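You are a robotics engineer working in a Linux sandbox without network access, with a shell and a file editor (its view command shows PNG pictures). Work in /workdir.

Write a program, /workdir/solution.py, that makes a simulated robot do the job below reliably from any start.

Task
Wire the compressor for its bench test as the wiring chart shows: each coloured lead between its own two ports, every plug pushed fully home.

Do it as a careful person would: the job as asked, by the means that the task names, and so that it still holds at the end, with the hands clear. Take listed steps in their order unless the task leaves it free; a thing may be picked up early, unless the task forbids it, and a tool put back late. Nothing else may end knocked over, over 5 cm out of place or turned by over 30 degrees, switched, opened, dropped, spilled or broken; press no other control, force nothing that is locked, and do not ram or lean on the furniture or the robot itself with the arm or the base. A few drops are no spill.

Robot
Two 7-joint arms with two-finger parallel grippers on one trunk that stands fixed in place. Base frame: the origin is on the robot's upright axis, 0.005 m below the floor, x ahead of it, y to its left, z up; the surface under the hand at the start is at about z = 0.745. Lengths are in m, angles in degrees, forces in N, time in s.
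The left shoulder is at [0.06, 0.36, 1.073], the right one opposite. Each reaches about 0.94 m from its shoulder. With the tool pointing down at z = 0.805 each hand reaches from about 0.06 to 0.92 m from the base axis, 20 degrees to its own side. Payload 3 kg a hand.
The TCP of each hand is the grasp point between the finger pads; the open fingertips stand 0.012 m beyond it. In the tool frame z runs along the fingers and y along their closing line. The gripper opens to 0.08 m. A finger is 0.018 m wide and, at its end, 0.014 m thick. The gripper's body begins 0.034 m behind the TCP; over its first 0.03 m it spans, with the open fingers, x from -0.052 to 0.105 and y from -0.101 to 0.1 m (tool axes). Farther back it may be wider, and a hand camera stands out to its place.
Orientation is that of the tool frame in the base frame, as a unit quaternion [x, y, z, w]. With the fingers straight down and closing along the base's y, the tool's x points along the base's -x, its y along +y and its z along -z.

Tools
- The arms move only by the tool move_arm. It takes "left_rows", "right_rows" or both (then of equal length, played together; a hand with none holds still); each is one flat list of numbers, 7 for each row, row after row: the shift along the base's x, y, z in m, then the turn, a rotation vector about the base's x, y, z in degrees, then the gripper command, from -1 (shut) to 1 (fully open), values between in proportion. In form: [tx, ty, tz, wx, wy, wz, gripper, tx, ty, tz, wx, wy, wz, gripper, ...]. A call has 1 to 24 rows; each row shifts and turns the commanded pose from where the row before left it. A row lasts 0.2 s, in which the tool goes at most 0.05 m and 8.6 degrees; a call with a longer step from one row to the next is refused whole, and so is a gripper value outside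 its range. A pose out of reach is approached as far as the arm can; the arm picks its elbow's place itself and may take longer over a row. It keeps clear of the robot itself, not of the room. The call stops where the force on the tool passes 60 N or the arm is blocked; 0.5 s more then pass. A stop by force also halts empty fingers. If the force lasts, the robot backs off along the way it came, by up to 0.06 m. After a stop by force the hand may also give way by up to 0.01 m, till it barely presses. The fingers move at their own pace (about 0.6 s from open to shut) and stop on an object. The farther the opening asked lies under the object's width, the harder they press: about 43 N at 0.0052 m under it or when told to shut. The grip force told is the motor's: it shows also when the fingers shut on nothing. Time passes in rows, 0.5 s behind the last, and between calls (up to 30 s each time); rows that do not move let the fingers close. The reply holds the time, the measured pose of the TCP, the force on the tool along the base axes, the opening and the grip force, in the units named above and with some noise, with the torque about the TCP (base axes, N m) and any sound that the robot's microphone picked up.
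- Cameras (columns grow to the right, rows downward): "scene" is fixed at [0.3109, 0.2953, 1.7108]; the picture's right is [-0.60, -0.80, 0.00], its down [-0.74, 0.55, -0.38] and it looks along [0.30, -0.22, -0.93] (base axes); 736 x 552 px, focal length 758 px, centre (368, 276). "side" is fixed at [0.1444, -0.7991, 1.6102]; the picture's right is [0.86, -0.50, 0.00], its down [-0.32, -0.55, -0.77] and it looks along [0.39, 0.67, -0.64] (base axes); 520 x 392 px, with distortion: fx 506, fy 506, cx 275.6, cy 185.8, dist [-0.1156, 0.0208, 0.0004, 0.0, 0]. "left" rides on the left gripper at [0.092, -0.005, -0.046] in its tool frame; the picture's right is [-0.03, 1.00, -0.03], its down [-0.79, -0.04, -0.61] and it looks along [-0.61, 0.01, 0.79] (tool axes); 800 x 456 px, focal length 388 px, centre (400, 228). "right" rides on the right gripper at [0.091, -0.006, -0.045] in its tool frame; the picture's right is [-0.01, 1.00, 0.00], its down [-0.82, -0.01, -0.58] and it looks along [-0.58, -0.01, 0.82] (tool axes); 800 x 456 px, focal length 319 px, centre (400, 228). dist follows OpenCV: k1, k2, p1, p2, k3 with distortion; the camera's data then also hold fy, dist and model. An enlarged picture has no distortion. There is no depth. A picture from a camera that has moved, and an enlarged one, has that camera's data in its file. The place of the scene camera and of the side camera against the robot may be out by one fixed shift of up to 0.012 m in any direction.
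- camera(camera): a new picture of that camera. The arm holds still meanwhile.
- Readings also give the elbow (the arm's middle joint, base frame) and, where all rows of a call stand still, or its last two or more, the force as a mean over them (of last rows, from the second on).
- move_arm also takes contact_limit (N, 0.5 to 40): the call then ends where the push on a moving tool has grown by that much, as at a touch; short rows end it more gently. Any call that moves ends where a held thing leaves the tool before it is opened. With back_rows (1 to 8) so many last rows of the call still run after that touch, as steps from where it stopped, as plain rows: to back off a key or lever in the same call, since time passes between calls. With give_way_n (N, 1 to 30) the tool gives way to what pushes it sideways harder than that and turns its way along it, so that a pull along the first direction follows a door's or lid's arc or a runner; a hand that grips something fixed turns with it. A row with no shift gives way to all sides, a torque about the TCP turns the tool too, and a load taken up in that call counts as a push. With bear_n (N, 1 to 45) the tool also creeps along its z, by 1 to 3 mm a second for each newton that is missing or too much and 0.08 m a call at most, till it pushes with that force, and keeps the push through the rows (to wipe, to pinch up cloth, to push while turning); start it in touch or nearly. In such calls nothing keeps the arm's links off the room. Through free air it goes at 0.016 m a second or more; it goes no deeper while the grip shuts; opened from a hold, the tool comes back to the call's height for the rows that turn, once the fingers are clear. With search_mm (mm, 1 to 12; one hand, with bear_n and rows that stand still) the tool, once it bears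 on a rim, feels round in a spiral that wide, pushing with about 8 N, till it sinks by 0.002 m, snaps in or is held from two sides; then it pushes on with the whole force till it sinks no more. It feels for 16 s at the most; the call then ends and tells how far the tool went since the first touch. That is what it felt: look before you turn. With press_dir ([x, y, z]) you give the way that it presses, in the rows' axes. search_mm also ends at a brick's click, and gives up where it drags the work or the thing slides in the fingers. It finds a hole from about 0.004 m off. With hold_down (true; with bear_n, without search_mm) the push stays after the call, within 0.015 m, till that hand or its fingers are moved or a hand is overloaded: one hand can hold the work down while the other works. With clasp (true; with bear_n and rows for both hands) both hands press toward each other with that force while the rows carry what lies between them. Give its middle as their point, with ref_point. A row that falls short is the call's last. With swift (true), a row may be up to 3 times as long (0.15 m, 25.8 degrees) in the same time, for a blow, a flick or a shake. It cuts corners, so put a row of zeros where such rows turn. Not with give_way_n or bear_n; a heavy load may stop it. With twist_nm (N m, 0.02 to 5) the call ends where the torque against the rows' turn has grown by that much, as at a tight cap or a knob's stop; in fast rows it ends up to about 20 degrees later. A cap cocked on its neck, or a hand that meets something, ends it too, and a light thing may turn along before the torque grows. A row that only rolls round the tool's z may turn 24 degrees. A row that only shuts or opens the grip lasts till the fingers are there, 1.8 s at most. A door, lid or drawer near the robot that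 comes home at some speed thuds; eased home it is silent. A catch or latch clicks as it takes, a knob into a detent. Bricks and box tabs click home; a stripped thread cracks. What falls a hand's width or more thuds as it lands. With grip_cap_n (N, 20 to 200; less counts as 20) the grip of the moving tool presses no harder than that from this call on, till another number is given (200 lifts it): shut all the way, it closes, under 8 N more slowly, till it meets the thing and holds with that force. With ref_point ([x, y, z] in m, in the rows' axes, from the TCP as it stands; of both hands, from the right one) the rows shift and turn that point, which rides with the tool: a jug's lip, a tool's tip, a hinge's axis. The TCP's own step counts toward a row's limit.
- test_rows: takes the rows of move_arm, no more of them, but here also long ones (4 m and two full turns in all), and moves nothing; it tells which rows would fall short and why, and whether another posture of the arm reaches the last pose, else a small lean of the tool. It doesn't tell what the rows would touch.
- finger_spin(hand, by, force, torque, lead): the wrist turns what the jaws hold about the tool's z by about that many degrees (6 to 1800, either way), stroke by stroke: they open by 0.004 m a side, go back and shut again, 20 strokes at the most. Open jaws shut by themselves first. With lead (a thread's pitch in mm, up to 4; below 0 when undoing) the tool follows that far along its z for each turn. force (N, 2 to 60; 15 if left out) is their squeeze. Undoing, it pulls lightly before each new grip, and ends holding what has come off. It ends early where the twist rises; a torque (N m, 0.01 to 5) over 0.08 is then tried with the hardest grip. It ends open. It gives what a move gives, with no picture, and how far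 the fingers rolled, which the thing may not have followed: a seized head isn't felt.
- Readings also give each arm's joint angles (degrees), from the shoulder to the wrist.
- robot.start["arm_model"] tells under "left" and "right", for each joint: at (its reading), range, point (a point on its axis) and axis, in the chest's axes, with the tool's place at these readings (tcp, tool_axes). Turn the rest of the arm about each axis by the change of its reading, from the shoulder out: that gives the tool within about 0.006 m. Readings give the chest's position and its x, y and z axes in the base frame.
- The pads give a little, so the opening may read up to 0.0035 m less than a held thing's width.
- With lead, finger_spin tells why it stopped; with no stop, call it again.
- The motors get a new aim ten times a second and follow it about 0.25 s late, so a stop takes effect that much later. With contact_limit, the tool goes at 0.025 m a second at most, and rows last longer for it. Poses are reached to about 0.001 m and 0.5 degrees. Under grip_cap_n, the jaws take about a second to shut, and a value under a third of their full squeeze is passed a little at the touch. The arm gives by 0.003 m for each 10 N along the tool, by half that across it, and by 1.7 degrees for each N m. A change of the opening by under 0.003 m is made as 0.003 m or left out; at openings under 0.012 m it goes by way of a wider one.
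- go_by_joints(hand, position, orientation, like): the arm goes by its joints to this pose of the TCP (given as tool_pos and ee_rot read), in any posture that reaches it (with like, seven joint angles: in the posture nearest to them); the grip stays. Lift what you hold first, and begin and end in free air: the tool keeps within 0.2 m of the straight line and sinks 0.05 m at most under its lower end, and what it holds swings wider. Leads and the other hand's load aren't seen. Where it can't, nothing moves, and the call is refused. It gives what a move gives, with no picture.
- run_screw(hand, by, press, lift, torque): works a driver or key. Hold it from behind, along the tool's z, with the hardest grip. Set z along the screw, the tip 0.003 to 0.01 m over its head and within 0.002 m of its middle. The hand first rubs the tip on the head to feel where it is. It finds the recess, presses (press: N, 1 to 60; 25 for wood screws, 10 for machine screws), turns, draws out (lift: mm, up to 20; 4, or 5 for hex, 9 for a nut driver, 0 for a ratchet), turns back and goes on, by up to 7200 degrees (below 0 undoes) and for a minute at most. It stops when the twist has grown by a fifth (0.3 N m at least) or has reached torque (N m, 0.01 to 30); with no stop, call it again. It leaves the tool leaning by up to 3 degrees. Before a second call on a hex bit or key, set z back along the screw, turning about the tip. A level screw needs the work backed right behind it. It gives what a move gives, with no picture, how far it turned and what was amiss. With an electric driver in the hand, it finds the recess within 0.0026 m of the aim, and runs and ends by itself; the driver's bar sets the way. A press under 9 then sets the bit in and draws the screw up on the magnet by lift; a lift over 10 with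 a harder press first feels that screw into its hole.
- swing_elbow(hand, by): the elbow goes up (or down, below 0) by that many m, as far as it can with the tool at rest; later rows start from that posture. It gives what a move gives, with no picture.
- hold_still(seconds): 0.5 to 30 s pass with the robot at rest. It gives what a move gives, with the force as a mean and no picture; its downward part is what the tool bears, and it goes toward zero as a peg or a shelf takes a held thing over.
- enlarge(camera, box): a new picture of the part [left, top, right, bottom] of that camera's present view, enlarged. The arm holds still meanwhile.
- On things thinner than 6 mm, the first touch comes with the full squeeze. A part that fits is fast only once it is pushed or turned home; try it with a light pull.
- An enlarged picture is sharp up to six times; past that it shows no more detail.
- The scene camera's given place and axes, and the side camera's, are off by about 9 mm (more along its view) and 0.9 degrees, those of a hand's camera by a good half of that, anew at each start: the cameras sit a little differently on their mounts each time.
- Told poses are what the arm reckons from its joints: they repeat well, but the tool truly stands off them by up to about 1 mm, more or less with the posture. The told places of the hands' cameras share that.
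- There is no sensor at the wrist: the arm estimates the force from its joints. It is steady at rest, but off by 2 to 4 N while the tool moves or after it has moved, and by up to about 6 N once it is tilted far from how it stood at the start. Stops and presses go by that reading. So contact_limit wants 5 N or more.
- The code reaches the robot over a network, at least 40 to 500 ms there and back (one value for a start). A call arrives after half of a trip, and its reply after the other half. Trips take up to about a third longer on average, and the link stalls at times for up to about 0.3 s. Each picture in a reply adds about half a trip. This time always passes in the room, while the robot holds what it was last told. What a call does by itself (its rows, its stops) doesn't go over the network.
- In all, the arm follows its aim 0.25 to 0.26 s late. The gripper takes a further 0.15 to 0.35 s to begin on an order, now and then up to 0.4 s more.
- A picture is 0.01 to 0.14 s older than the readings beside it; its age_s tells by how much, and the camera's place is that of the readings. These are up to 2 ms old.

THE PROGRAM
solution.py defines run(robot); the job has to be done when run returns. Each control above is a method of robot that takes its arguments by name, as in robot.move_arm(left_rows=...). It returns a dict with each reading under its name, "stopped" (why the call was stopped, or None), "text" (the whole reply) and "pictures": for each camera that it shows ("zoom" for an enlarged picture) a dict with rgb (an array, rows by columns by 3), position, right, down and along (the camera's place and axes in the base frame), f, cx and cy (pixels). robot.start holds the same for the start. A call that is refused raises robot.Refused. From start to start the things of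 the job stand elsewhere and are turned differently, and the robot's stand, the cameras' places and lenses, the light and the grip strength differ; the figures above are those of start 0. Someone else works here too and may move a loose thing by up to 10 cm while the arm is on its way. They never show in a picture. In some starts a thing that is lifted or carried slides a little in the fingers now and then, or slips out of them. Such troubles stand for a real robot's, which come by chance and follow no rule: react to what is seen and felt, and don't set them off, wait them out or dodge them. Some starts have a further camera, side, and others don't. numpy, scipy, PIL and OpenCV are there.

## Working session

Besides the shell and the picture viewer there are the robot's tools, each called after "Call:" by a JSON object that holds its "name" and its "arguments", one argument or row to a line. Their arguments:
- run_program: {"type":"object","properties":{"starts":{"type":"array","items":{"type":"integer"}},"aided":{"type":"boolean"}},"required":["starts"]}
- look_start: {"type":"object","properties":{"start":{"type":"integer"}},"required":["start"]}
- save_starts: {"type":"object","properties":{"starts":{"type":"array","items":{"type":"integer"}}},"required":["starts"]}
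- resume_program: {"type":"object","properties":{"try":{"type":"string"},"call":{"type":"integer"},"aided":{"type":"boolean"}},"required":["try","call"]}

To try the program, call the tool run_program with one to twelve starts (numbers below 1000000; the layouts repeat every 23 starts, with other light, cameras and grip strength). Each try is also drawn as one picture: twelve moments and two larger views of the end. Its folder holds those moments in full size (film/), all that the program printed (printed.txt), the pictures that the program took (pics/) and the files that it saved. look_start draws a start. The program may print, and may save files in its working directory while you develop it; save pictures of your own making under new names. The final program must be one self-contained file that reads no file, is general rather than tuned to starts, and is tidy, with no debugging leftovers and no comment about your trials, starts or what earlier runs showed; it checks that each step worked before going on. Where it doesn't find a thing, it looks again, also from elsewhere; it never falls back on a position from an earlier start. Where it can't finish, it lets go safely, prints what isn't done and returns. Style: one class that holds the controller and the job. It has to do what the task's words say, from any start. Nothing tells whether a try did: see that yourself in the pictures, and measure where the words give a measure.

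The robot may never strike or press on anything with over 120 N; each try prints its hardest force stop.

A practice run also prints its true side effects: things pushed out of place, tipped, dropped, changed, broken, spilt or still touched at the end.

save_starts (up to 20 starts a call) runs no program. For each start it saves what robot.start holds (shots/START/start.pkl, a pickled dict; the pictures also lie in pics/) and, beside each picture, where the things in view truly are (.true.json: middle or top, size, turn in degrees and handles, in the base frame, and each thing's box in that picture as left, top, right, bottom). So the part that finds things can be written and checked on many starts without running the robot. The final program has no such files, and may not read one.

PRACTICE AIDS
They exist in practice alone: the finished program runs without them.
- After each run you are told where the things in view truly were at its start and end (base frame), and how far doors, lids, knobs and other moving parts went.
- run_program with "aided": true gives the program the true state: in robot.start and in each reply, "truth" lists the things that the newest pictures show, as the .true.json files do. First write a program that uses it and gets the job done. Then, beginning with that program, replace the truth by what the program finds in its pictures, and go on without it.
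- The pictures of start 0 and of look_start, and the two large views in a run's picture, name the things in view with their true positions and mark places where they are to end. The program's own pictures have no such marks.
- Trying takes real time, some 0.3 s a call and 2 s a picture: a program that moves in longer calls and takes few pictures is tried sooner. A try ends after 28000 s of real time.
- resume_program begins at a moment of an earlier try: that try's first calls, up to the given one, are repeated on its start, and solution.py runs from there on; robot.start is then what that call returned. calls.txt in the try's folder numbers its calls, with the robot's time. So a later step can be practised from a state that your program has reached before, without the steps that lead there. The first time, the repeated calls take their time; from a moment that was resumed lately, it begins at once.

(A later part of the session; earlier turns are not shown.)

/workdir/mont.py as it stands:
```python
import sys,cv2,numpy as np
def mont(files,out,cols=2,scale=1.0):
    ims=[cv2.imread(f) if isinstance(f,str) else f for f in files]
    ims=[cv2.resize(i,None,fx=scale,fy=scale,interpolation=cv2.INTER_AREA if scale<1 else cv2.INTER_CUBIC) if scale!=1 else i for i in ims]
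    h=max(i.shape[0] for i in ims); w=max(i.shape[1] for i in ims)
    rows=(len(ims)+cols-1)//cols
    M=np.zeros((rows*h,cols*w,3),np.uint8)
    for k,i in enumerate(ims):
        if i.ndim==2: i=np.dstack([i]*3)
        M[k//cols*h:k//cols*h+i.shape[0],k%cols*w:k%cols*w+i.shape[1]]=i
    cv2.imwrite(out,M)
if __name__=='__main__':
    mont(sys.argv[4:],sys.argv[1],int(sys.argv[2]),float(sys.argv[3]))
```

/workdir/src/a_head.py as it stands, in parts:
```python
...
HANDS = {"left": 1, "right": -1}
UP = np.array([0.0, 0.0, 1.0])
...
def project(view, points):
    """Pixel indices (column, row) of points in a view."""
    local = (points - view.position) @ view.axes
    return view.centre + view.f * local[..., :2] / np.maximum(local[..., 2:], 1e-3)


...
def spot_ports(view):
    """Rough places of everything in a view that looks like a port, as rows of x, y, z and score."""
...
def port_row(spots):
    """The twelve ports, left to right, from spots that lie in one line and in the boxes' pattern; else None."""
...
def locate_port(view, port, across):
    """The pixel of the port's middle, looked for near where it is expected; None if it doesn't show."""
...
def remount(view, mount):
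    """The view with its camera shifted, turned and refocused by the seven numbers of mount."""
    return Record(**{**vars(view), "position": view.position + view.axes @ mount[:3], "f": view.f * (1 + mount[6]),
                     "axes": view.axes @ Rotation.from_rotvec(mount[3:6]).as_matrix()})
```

View /workdir/runs/007_start21/film.png

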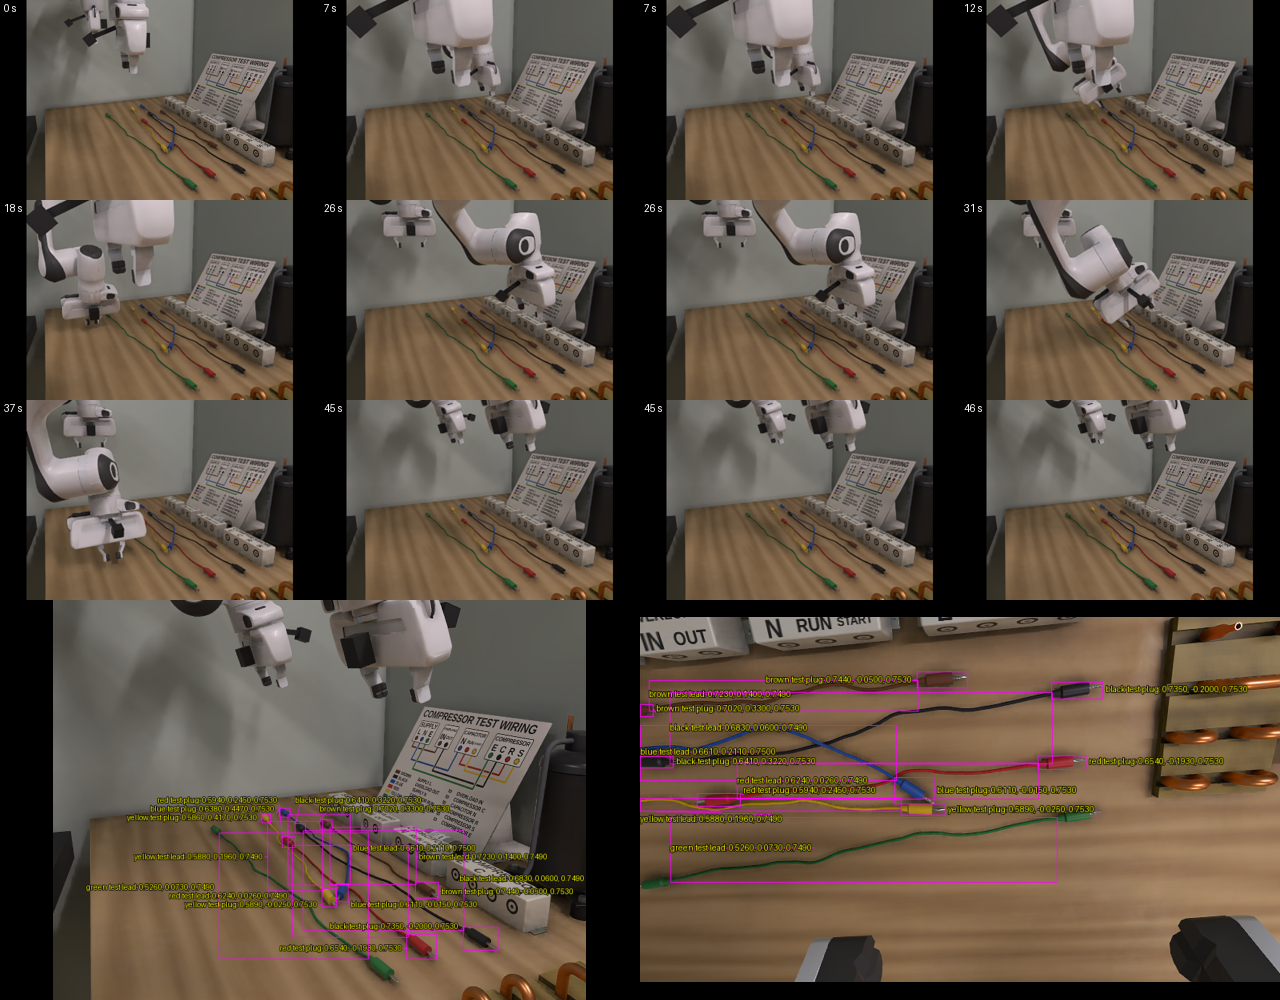

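```bash
cd /workdir && python3 -c "
import pickle,numpy as np
np.set_printoptions(precision=4,suppress=True,linewidth=200)
for s in (3,4,5,6,13,15,20,21,22):
    d=pickle.load(open(f'runs/007_start{s}/log.pkl','rb'))
    print(s,d['touchleft'],d['touchright'])
"; python3 mont.py v/a.png 2 1 runs/007_start{1,2,9}/pics/00{2_left,3_right}.png
```

```text
3 (array([ 0.407 ,  0.2846,  0.7566, 87.1376, 19.948 ,  0.0922]), [0.6, -1.1, 1.7]) (array([  0.3925,  -0.0149,   0.7566, -92.6242,  20.1227,   0.0541]), [-0.5, -0.1, 0.1])
4 (array([ 0.4054,  0.2072,  0.7578, 93.1174, 20.0426, -0.0571]), [1.2, 2.6, -1.3]) (array([  0.4217,  -0.0923,   0.7575, -86.7724,  20.0607,   0.088 ]), [0.8, 0.3, -0.4])
5 (array([ 0.4059,  0.19  ,  0.7567, 90.6386, 20.0435, -0.1129]), [1.7, 0.9, 2.3]) (array([  0.4075,  -0.11  ,   0.7566, -89.587 ,  19.9503,   0.0096]), [0.7, -0.2, -0.2])
6 (array([ 0.4332,  0.1838,  0.7632, 86.2019, 19.9667, -0.0721]), [1.2, 0.2, 3.7]) (array([  0.415 ,  -0.117 ,   0.764 , -93.4646,  20.0455,  -0.0461]), [-0.6, -0.3, 2.5])
13 (array([ 0.4049,  0.2496,  0.7489, 93.2906, 20.1237, -0.0078]), [-0.7, 0.7, 2.2]) (array([  0.4213,  -0.0492,   0.7486, -86.8311,  19.7047,  -0.2214]), [0.9, 1.6, -0.8])
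15 (array([ 0.3854,  0.2439,  0.763 , 96.7599, 19.995 ,  0.0436]), [-0.9, 2.4, 1.7]) (array([  0.4205,  -0.0545,   0.7632, -83.416 ,  20.231 ,  -0.0218]), [-1.2, 0.6, 0.5])
20 (array([ 0.4006,  0.2442,  0.761 , 95.4621, 20.053 ,  0.1861]), [-3.4, -1.7, 3.4]) (array([  0.4295,  -0.0533,   0.761 , -84.4303,  19.5581,  -0.1375]), [1.9, -1.0, -1.1])
21 (array([ 0.3933,  0.2357,  0.7609, 96.6006, 19.9966,  0.0717]), [0.4, 0.2, -0.7]) (array([  0.4278,  -0.0622,   0.7609, -83.0059,  19.9785,   0.0023]), [0.5, 0.8, 1.7])
22 (array([ 0.4107,  0.255 ,  0.7569, 93.9721, 19.8888,  0.1265]), [0.4, -1.0, 0.2]) (array([  0.4294,  -0.045 ,   0.7563, -86.1065,  20.2224,   0.1292]), [0.0, -1.9, 0.5])
```

View /workdir/v/a.png

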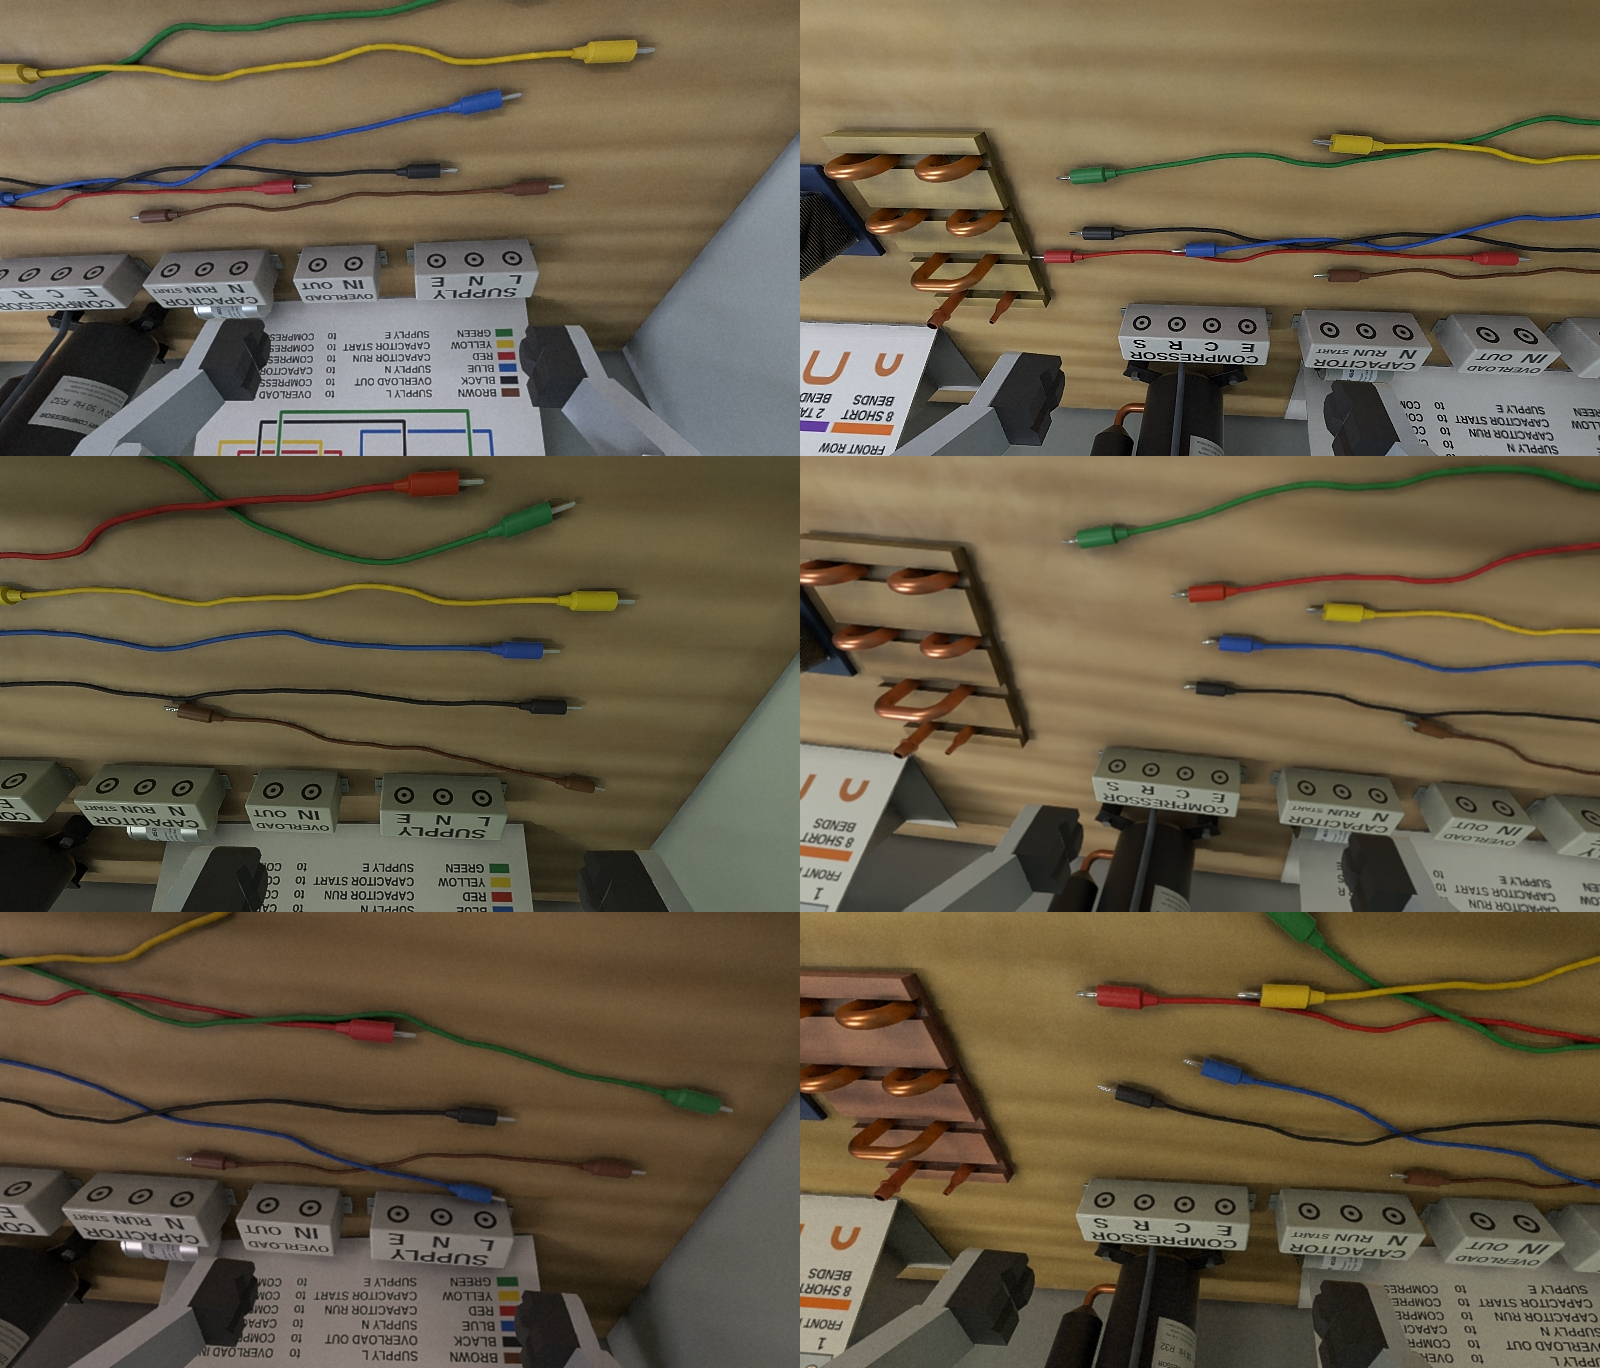

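```bash
cd /workdir && cat > dev.py <<'E'
import json,glob,pickle,cv2,numpy as np
from types import SimpleNamespace as Record
np.set_printoptions(precision=4,suppress=True,linewidth=200)
def load(p):
    j=json.load(open(p[:-4]+'.json')); rgb=cv2.imread(p)[...,::-1].copy()
    return Record(rgb=rgb,grey=cv2.cvtColor(rgb,cv2.COLOR_RGB2GRAY).astype('f'),position=np.array(j['position']),axes=np.column_stack([j['right'],j['down'],j['along']]),f=j['f'],centre=np.array([j['cx'],j['cy']])-.5,hand='left' if 'left' in p else 'right',path=p)
def views(run):
    L=pickle.load(open(run+'/log.pkl','rb'))
    fs=[f for f in sorted(glob.glob(run+'/pics/*.png')) if '/000_' not in f]
    out=[]
    for f,(tag,h,pose) in zip(fs,L['log']):
        v=load(f); v.tag=tag; v.pose=pose; out.append(v)
    return out,L
E
python3 - <<'E'
import pickle,sys
sys.path.insert(0,'src')
from dev import *
from a_head import *
s=pickle.load(open('shots/0/start.pkl','rb'))
import pprint; pprint.pprint(s['arm_model'],width=200)
print([k for k in s])
for n in (1,2,9):
    V,L=views(f'runs/007_start{n}')
    for v in V:
        sp=sorted(spot_ports(v),key=lambda s:-s[3]); kept=[]
        for p in sp:
            if all(np.hypot(p[0]-k[0],p[1]-k[1])>0.022 for k in kept): kept.append(p)
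        print(n,v.hand,' '.join('(%.3f %.3f %.2f)'%(k[0],k[1],k[3]) for k in sorted(kept,key=lambda k:-k[1])))
E
```

```text
{'left': {'at': [-4.23, -35.79, 3.91, 160.5, 2.79, 55.31, -2.62],
          'axis': [[0.0, 0.0, -1.0], [-0.0738, 0.9973, 0.0], [0.5832, 0.0432, -0.8112], [-0.0185, 0.999, 0.0399], [-0.8209, -0.0379, 0.5699], [-0.0462, 0.9989, 0.0], [0.0008, 0.0001, 1.0]],
          'point': [[0.06, 0.36, 0.0], [0.06, 0.36, 0.0], [-0.1243, 0.3464, 0.2563], [-0.0573, 0.3457, 0.3045], [0.305, 0.3584, 0.1533], [0.305, 0.3584, 0.1533], [0.3928, 0.3625, 0.0463]],
          'range': [[-164.0, 164.0], [-99.0, 99.0], [-164.0, 164.0], [6.0, 174.0], [-164.0, 164.0], [-33.0, 179.0], [-209.0, 119.0]],
          'slides': [False, False, False, False, False, False, False],
          'tcp': [0.3927, 0.3624, -0.0537],
          'tool_axes': [[-1.0, -0.0004, 0.0008], [-0.0004, 1.0, -0.0001], [-0.0008, -0.0001, -1.0]]},
 'right': {'at': [16.47, 7.11, 5.61, 113.29, -0.79, 59.67, 22.41],
           'axis': [[0.0, 0.0, 1.0], [-0.2835, 0.959, 0.0], [0.1187, 0.0351, 0.9923], [-0.3752, 0.9269, 0.0121], [0.7975, 0.3294, -0.5054], [-0.3817, 0.9243, 0.0001], [-0.0006, -0.0001, -1.0]],
           'point': [[0.06, -0.36, 0.0], [0.06, -0.36, 0.0], [0.0975, -0.3489, 0.3136], [0.1734, -0.3181, 0.3034], [0.5186, -0.1767, 0.1805], [0.5186, -0.1767, 0.1805], [0.5999, -0.1432, 0.0735]],
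           'range': [[-164.0, 164.0], [-99.0, 99.0], [-164.0, 164.0], [6.0, 174.0], [-164.0, 164.0], [-33.0, 179.0], [-209.0, 119.0]],
           'slides': [False, False, False, False, False, False, False],
           'tcp': [0.5998, -0.1432, -0.0265],
           'tool_axes': [[-1.0, -0.0004, 0.0006], [-0.0004, 1.0, -0.0001], [-0.0006, -0.0001, -1.0]]}}
['stopped', 'text', 'clock', 'left_tool_pos', 'left_ee_rot', 'left_ft_force', 'left_moment', 'left_gripper_width', 'left_gripper_force', 'left_joint angles', 'left_elbow', 'right_tool_pos', 'right_ee_rot', 'right_ft_force', 'right_moment', 'right_gripper_width', 'right_gripper_force', 'right_joint angles', 'right_elbow', 'chest position', 'chest axes', 'pictures', 'arm_model']
1 left (0.742 0.375 0.76) (0.745 0.339 0.90) (0.749 0.303 0.87) (0.757 0.222 0.76) (0.760 0.186 0.68) (0.769 0.104 0.78) (0.772 0.068 0.73) (0.775 0.032 0.69)
1 right (0.758 0.159 0.82) (0.765 0.079 0.90) (0.769 0.044 0.85) (0.771 0.007 0.83) (0.777 -0.075 0.75) (0.781 -0.110 0.78) (0.782 -0.146 0.84) (0.786 -0.182 0.81)
2 left (0.797 0.320 0.64) (0.796 0.284 0.69) (0.794 0.249 0.70) (0.791 0.165 0.77) (0.789 0.129 0.78) (0.788 0.045 0.83) (0.787 0.009 0.86) (0.785 -0.027 0.67)
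2 right (0.786 0.139 0.68) (0.784 0.105 0.70) (0.784 0.024 0.67) (0.775 -0.129 0.64) (0.774 -0.163 0.66) (0.773 -0.197 0.66) (0.772 -0.232 0.69)
9 left (0.747 0.350 0.89) (0.750 0.312 0.91) (0.752 0.273 0.88) (0.755 0.196 0.82) (0.757 0.158 0.92) (0.760 0.080 0.90) (0.763 0.042 0.91) (0.765 0.005 0.89)
9 right (0.752 0.173 0.87) (0.755 0.135 0.93) (0.760 0.056 0.91) (0.762 0.017 0.91) (0.763 -0.022 0.93) (0.769 -0.101 0.95) (0.771 -0.141 0.95) (0.774 -0.180 0.93) (0.776 -0.220 0.94)
```

```bash
cd /workdir && python3 mont.py v/a.png 3 0.66 runs/007_start{3,4,5,6,13,15,20,21,22}/pics/005_left.png; python3 - <<'E'
from dev import *
from mont import mont
V,L=views('runs/007_start13')
mont([v.path for v in V if v.tag in('cal','s1')],'v/b.png',3,0.66)
E
```

```text
[ WARN:0@0.008] global loadsave.cpp:275 findDecoder imread_('runs/007_start3/pics/005_left.png'): can't open/read file: check file path/integrity
[ WARN:0@0.008] global loadsave.cpp:275 findDecoder imread_('runs/007_start4/pics/005_left.png'): can't open/read file: check file path/integrity
[ WARN:0@0.019] global loadsave.cpp:275 findDecoder imread_('runs/007_start6/pics/005_left.png'): can't open/read file: check file path/integrity
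Traceback (most recent call last):
  File "/workdir/mont.py", line 13, in <module>
    mont(sys.argv[4:],sys.argv[1],int(sys.argv[2]),float(sys.argv[3]))
    ~~~~^^^^^^^^^^^^^^^^^^^^^^^^^^^^^^^^^^^^^^^^^^^^^^^^^^^^^^^^^^^^^^
  File "/workdir/mont.py", line 4, in mont
    ims=[cv2.resize(i,None,fx=scale,fy=scale,interpolation=cv2.INTER_AREA if scale<1 else cv2.INTER_CUBIC) if scale!=1 else i for i in ims]
         ~~~~~~~~~~^^^^^^^^^^^^^^^^^^^^^^^^^^^^^^^^^^^^^^^^^^^^^^^^^^^^^^^^^^^^^^^^^^^^^^^^^^^^^^^^^^^^^^^
cv2.error: OpenCV(4.12.0) /io/opencv/modules/imgproc/src/resize.cpp:4208: error: (-215:Assertion failed) !ssize.empty() in function 'resize'
```

View /workdir/v/a.png

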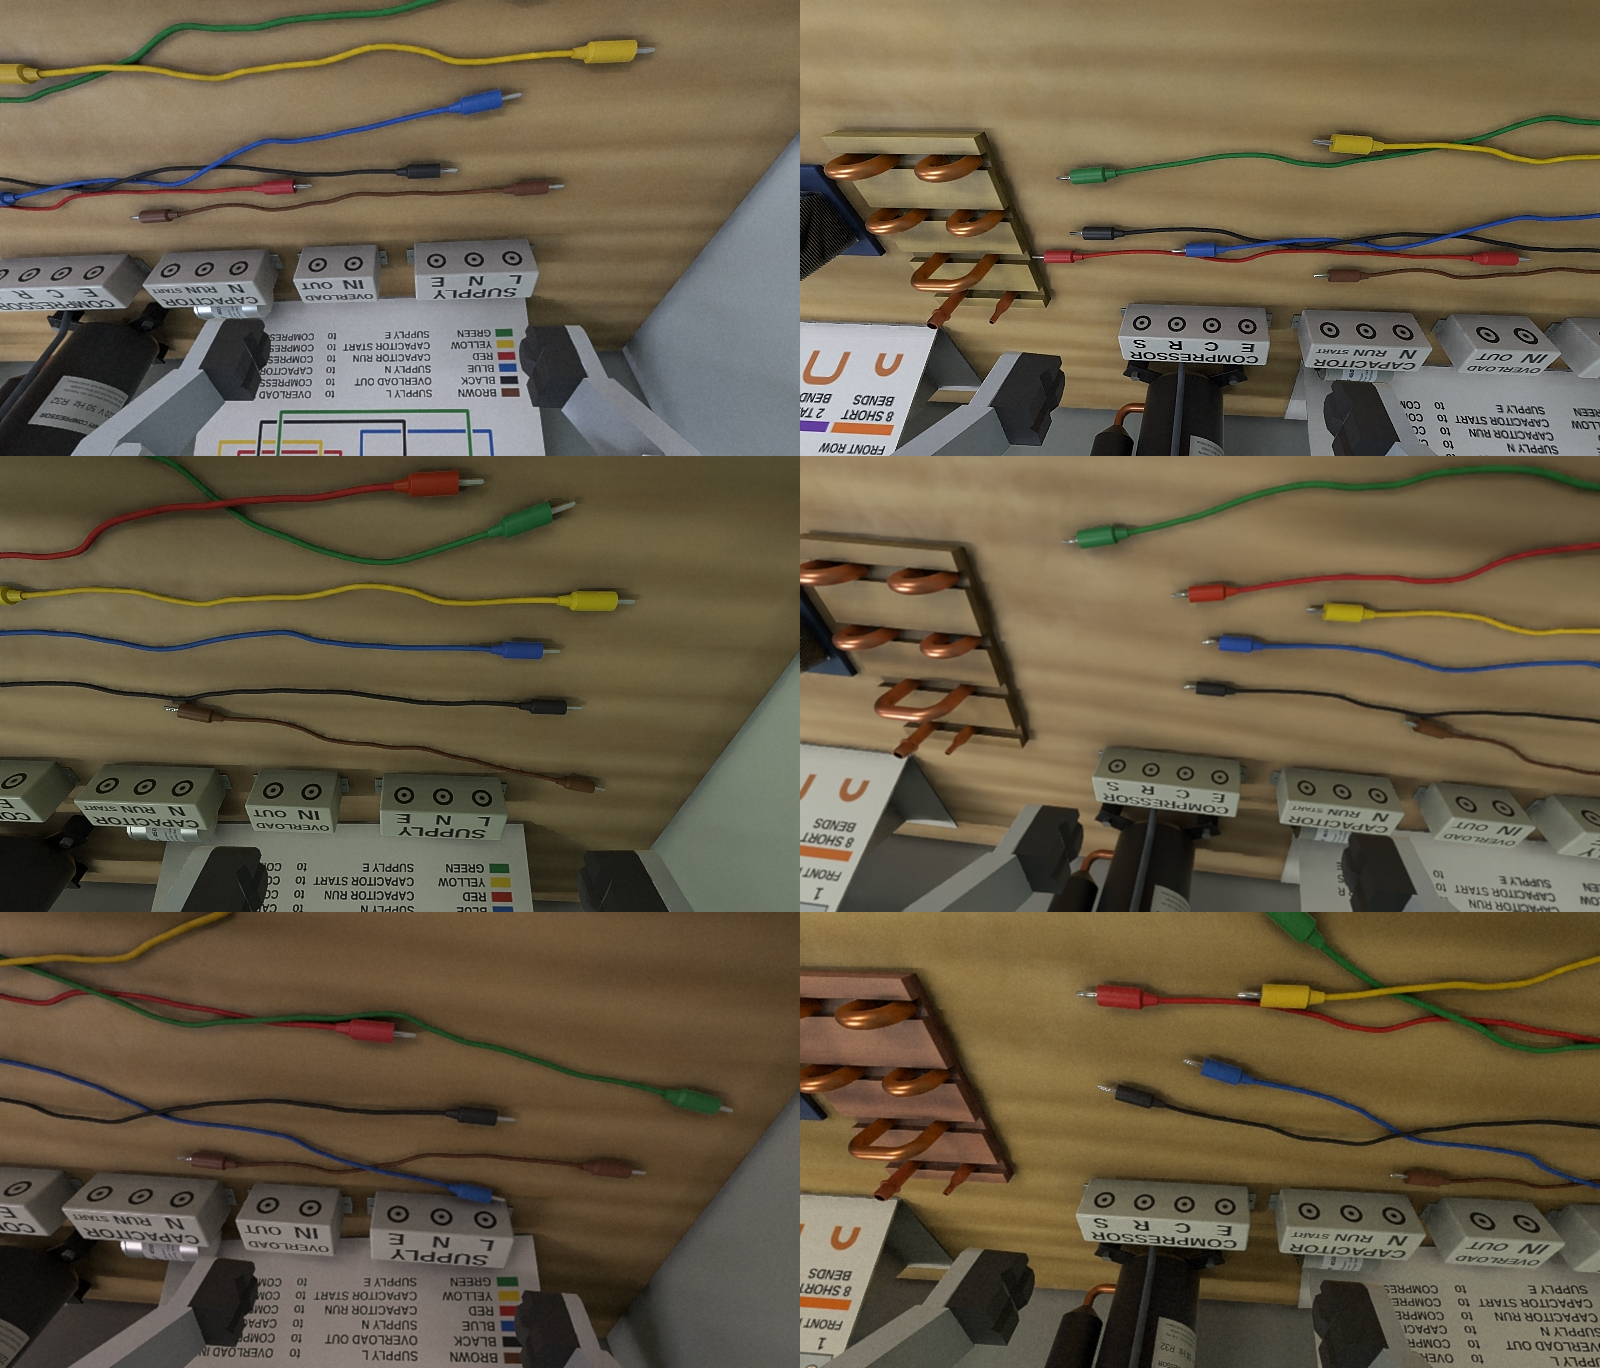

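View /workdir/v/b.png

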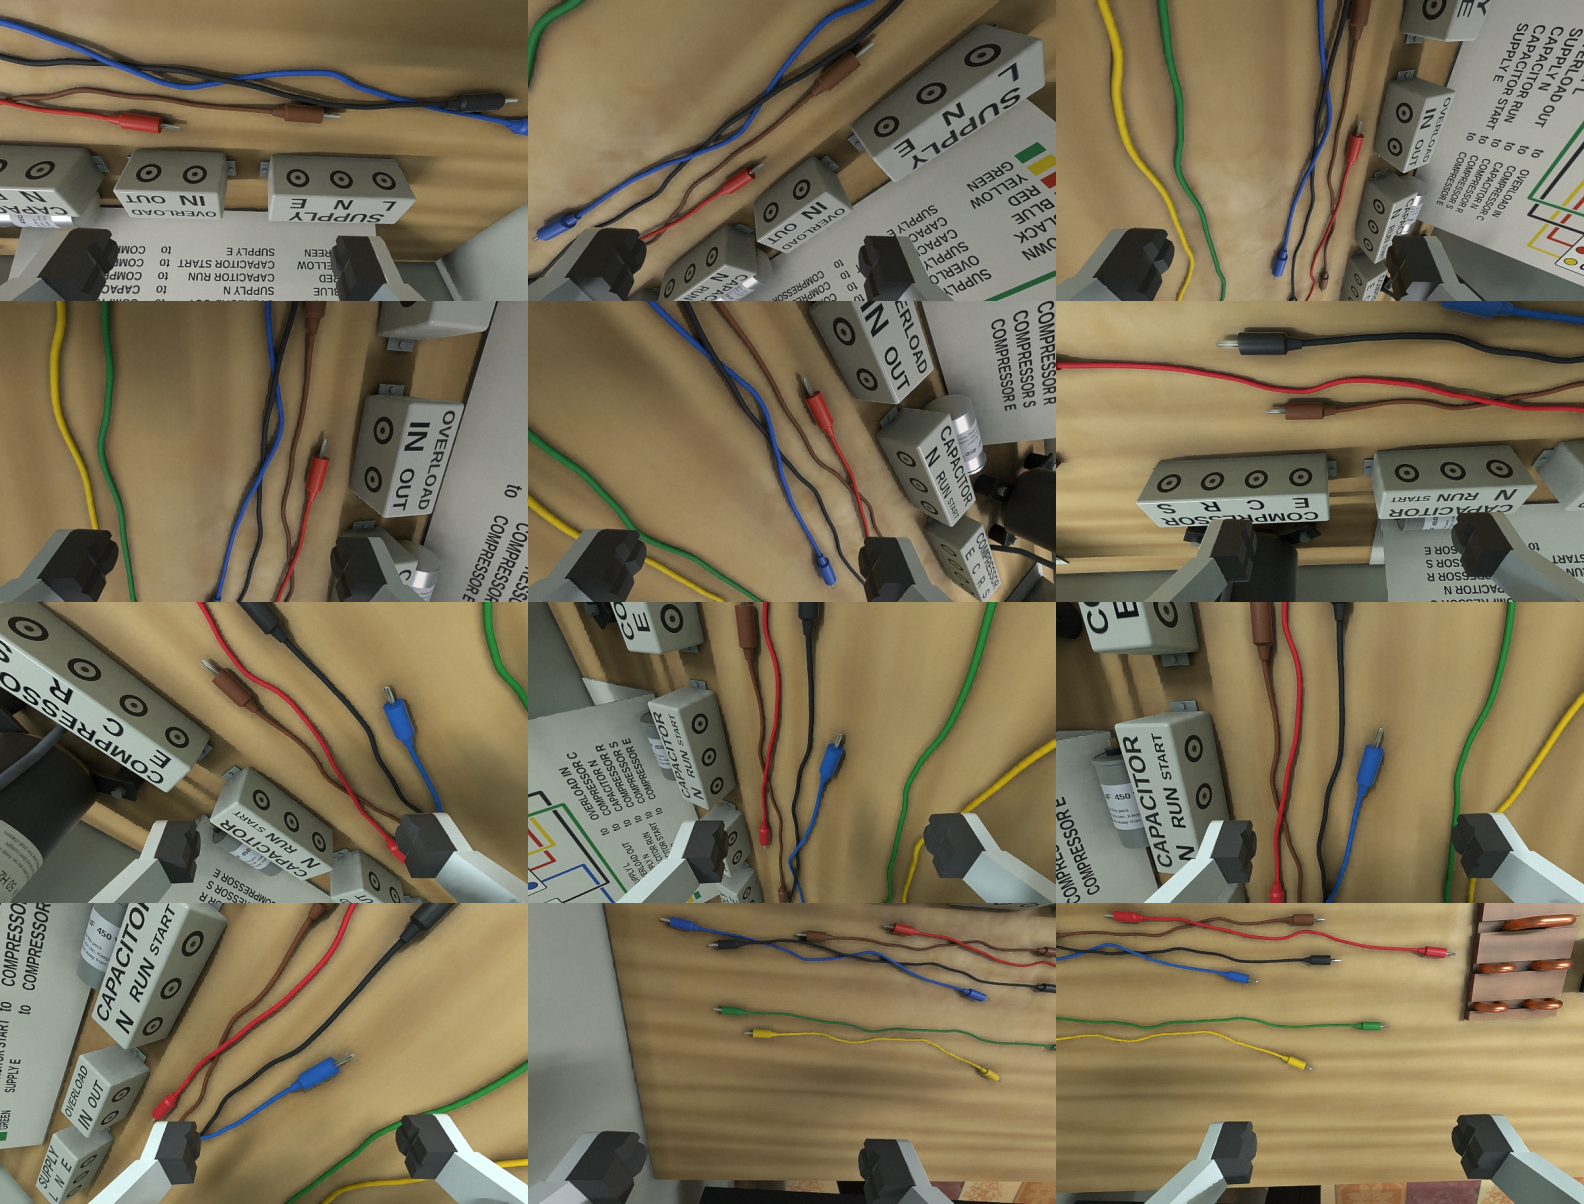

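```bash
cd /workdir && python3 - <<'E'
from dev import *
from mont import mont
mont([v.path for s in (3,4,5,6,13,15,20,21,22) for v in views(f'runs/007_start{s}')[0] if v.tag=='chart'],'v/a.png',3,0.6)
E
cat > t4.py <<'E'
import sys,time; sys.path.insert(0,'src')
from dev import *
from a_head import *
def calib(V,row):
    d=row[0]-row[-1]; d[2]=0; across=d/np.linalg.norm(d)
    obs=[]
    for v in V:
        for i,p in enumerate(row):
            px=locate_port(v,p,across)
            if px is not None: obs.append((v,i,px))
    return obs
def ba(obs,row):
    H=list(HANDS)
    def res(x):
        P=x[14:].reshape(12,3); M=x[:14].reshape(2,7)
        r=[(project(remount(v,M[H.index(v.hand)]),P[i])-px)/0.3 for v,i,px in obs]
        return np.r_[np.ravel(r),(M/[.005,.005,.005,.01,.01,.01,.01]).ravel(),((P-row)/.03).ravel()]
    s=least_squares(res,np.r_[np.zeros(14),row.ravel()],loss='soft_l1',x_scale=0.005,f_scale=2)
    return s.x[:14].reshape(2,7),s.x[14:].reshape(12,3),s.fun[:2*len(obs)].reshape(-1,2)*.3,np.sqrt(np.diag(np.linalg.inv(s.jac.T@s.jac)))
out={}
for n in (3,4,5,6,13,15,20,21,22):
    V,L=views(f'runs/007_start{n}')
    row=port_row(spot_ports(V[0])+spot_ports(V[1]))
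    t=time.time()
    obs=calib([v for v in V if v.tag in('first','cal')],row)
    t1=time.time()
    M,P,r,sd=ba(obs,row)
    e=np.linalg.norm(r,axis=1)
    d=P[0]-P[-1]; d/=np.linalg.norm(d); nrm=np.cross(d,UP)
    print(n,len(obs),'med %.2f'%np.median(e),'bad',(e>1.5).sum(),'t %.1f %.1f'%(t1-t,time.time()-t1),(M*1000).round(1).tolist())
    print('   z-touch',((P[:,2]-L['touchleft'][0][2])*1000).round(1),' x',((P-P[0])@nrm*1000).round(1))
    if n==3: print((sd*1000).round(2)[:20])
    out[n]=(M,P,L['touchleft'][0][2]-.0152)
pickle.dump(out,open('cal007.pkl','wb'))
E
python3 t4.py
```

```text
3 34 med 0.12 bad 0 t 0.4 0.4 [[3.6, -1.0, 9.0, -6.5, -5.0, -9.4, -0.5], [-1.4, 0.7, -1.4, -2.5, -1.2, 5.6, -0.7]]
   z-touch [12.2 12.3 12.7 13.  12.6 12.7 12.8 13.  19.7 19.8 19.9 18.4]  x [ 0.   0.5  0.7  1.7  2.6  4.7  5.3  5.8 -1.  -0.4  0.3  0. ]
[0.21 0.27 0.51 0.94 0.78 1.5  2.74 2.61 2.82 2.97 8.29 5.75 2.83 8.59 0.67 0.5  0.74 0.71 0.36 0.74]
4 22 med 0.02 bad 0 t 0.3 0.5 [[8.2, -2.9, 0.1, 2.2, 3.1, -8.1, -1.1], [-0.7, -0.3, 1.4, 0.3, -0.8, 2.1, 1.1]]
   z-touch [17.  16.2 15.3 13.3 13.5 14.  14.3 14.3 14.9 16.4  5.3 17.2]  x [ 0.   1.   2.2  4.8  4.9  7.1  7.2  7.5  6.   4.3 12.5 -0. ]
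5 40 med 0.11 bad 0 t 0.3 0.7 [[3.6, -1.8, 1.2, 6.5, 9.0, 5.2, 4.8], [5.7, -2.6, 6.3, 5.5, -7.1, -1.9, -6.9]]
   z-touch [16.3 16.  13.4 12.5 12.5 12.5 12.6 12.6 18.3 -1.1 18.3 18.3]  x [ 0.   0.1  2.5  2.8  2.6  3.6  3.2  3.   2.1  8.5  0.7 -0. ]
6 37 med 0.73 bad 9 t 0.3 1.0 [[-0.2, -2.1, 1.4, 22.4, 2.0, -1.7, -6.1], [-5.4, 3.7, 5.9, -27.2, 3.5, -86.9, -8.8]]
   z-touch [ 9.9 10.3  9.9  8.3  8.5  6.7 18.3  3.2 23.1 25.7 27.8 29.7]  x [  0.   -1.6  -2.3  -3.3  -4.6  -1.9 -17.4  -6.1  -3.1  -2.7  -1.5  -0. ]
13 0 med nan bad 0 t 0.3 0.0 [[0.0, 0.0, 0.0, 0.0, 0.0, 0.0, 0.0], [0.0, 0.0, 0.0, 0.0, 0.0, 0.0, 0.0]]
   z-touch [26.1 26.1 26.1 26.1 26.1 26.1 26.1 26.1 26.1 26.1 26.1 26.1]  x [ 0.   0.4  0.6  1.7  2.1  3.6  4.3  4.7 -1.7 -1.2 -0.6  0. ]
15 64 med 0.29 bad 0 t 0.3 0.7 [[2.3, 0.6, -3.5, 7.7, -1.2, -1.1, 1.1], [-2.7, -2.0, -9.1, -4.2, 3.5, 5.8, 6.2]]
   z-touch [13.5 14.  15.6 14.4 14.3 14.1 14.1 14.1 13.9 14.  14.2 14.4]  x [ 0.  -0.4 -2.3 -0.5 -0.4 -0.6 -0.6 -0.5  0.7  0.8  0.6  0. ]
20 39 med 0.13 bad 0 t 0.3 0.5 [[-1.7, -1.3, 1.7, -1.4, 0.8, 4.3, -1.4], [2.5, 0.5, -3.0, -4.9, 7.0, -1.0, 4.3]]
   z-touch [14.4 14.9 13.7 13.5 13.6 13.7 13.9 14.1 16.3 15.9 15.6 15.4]  x [ 0.  -0.7  0.8  1.3  1.3  2.4  2.4  2.4 -1.8 -1.  -0.5  0. ]
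21 58 med 0.74 bad 18 t 0.3 1.4 [[5.3, -0.7, -2.7, 0.7, -11.9, -3.9, -13.4], [-1.6, -1.0, 8.1, 7.8, -13.5, 0.7, -23.3]]
   z-touch [18.3 18.3 17.2  2.6 16.1 17.8 18.7  2.6 16.8 16.6 19.2 19.5]  x [ 0.   0.1  1.3 12.6  2.6  1.   0.1 19.6  2.2  2.7  0.1 -0. ]
22 7 med 0.06 bad 0 t 0.3 0.1 [[3.9, -5.7, 0.1, -7.2, -9.0, -2.4, 6.7], [-4.6, 1.4, -1.9, -2.9, -5.7, 2.4, -2.2]]
   z-touch [18.1 18.1 18.1 15.  15.3 18.1 18.1 18.1 18.1 18.1 18.1 18.1]  x [ 0.   1.   1.9 -1.3 -0.9 -6.3 -5.  -3.7 -3.4 -1.9 -1.7 -0. ]
numpy/_core/fromnumeric.py:3860: RuntimeWarning: Mean of empty slice.
  return _methods._mean(a, axis=axis, dtype=dtype,
numpy/_core/_methods.py:144: RuntimeWarning: invalid value encountered in scalar divide
  ret = ret.dtype.type(ret / rcount)
```

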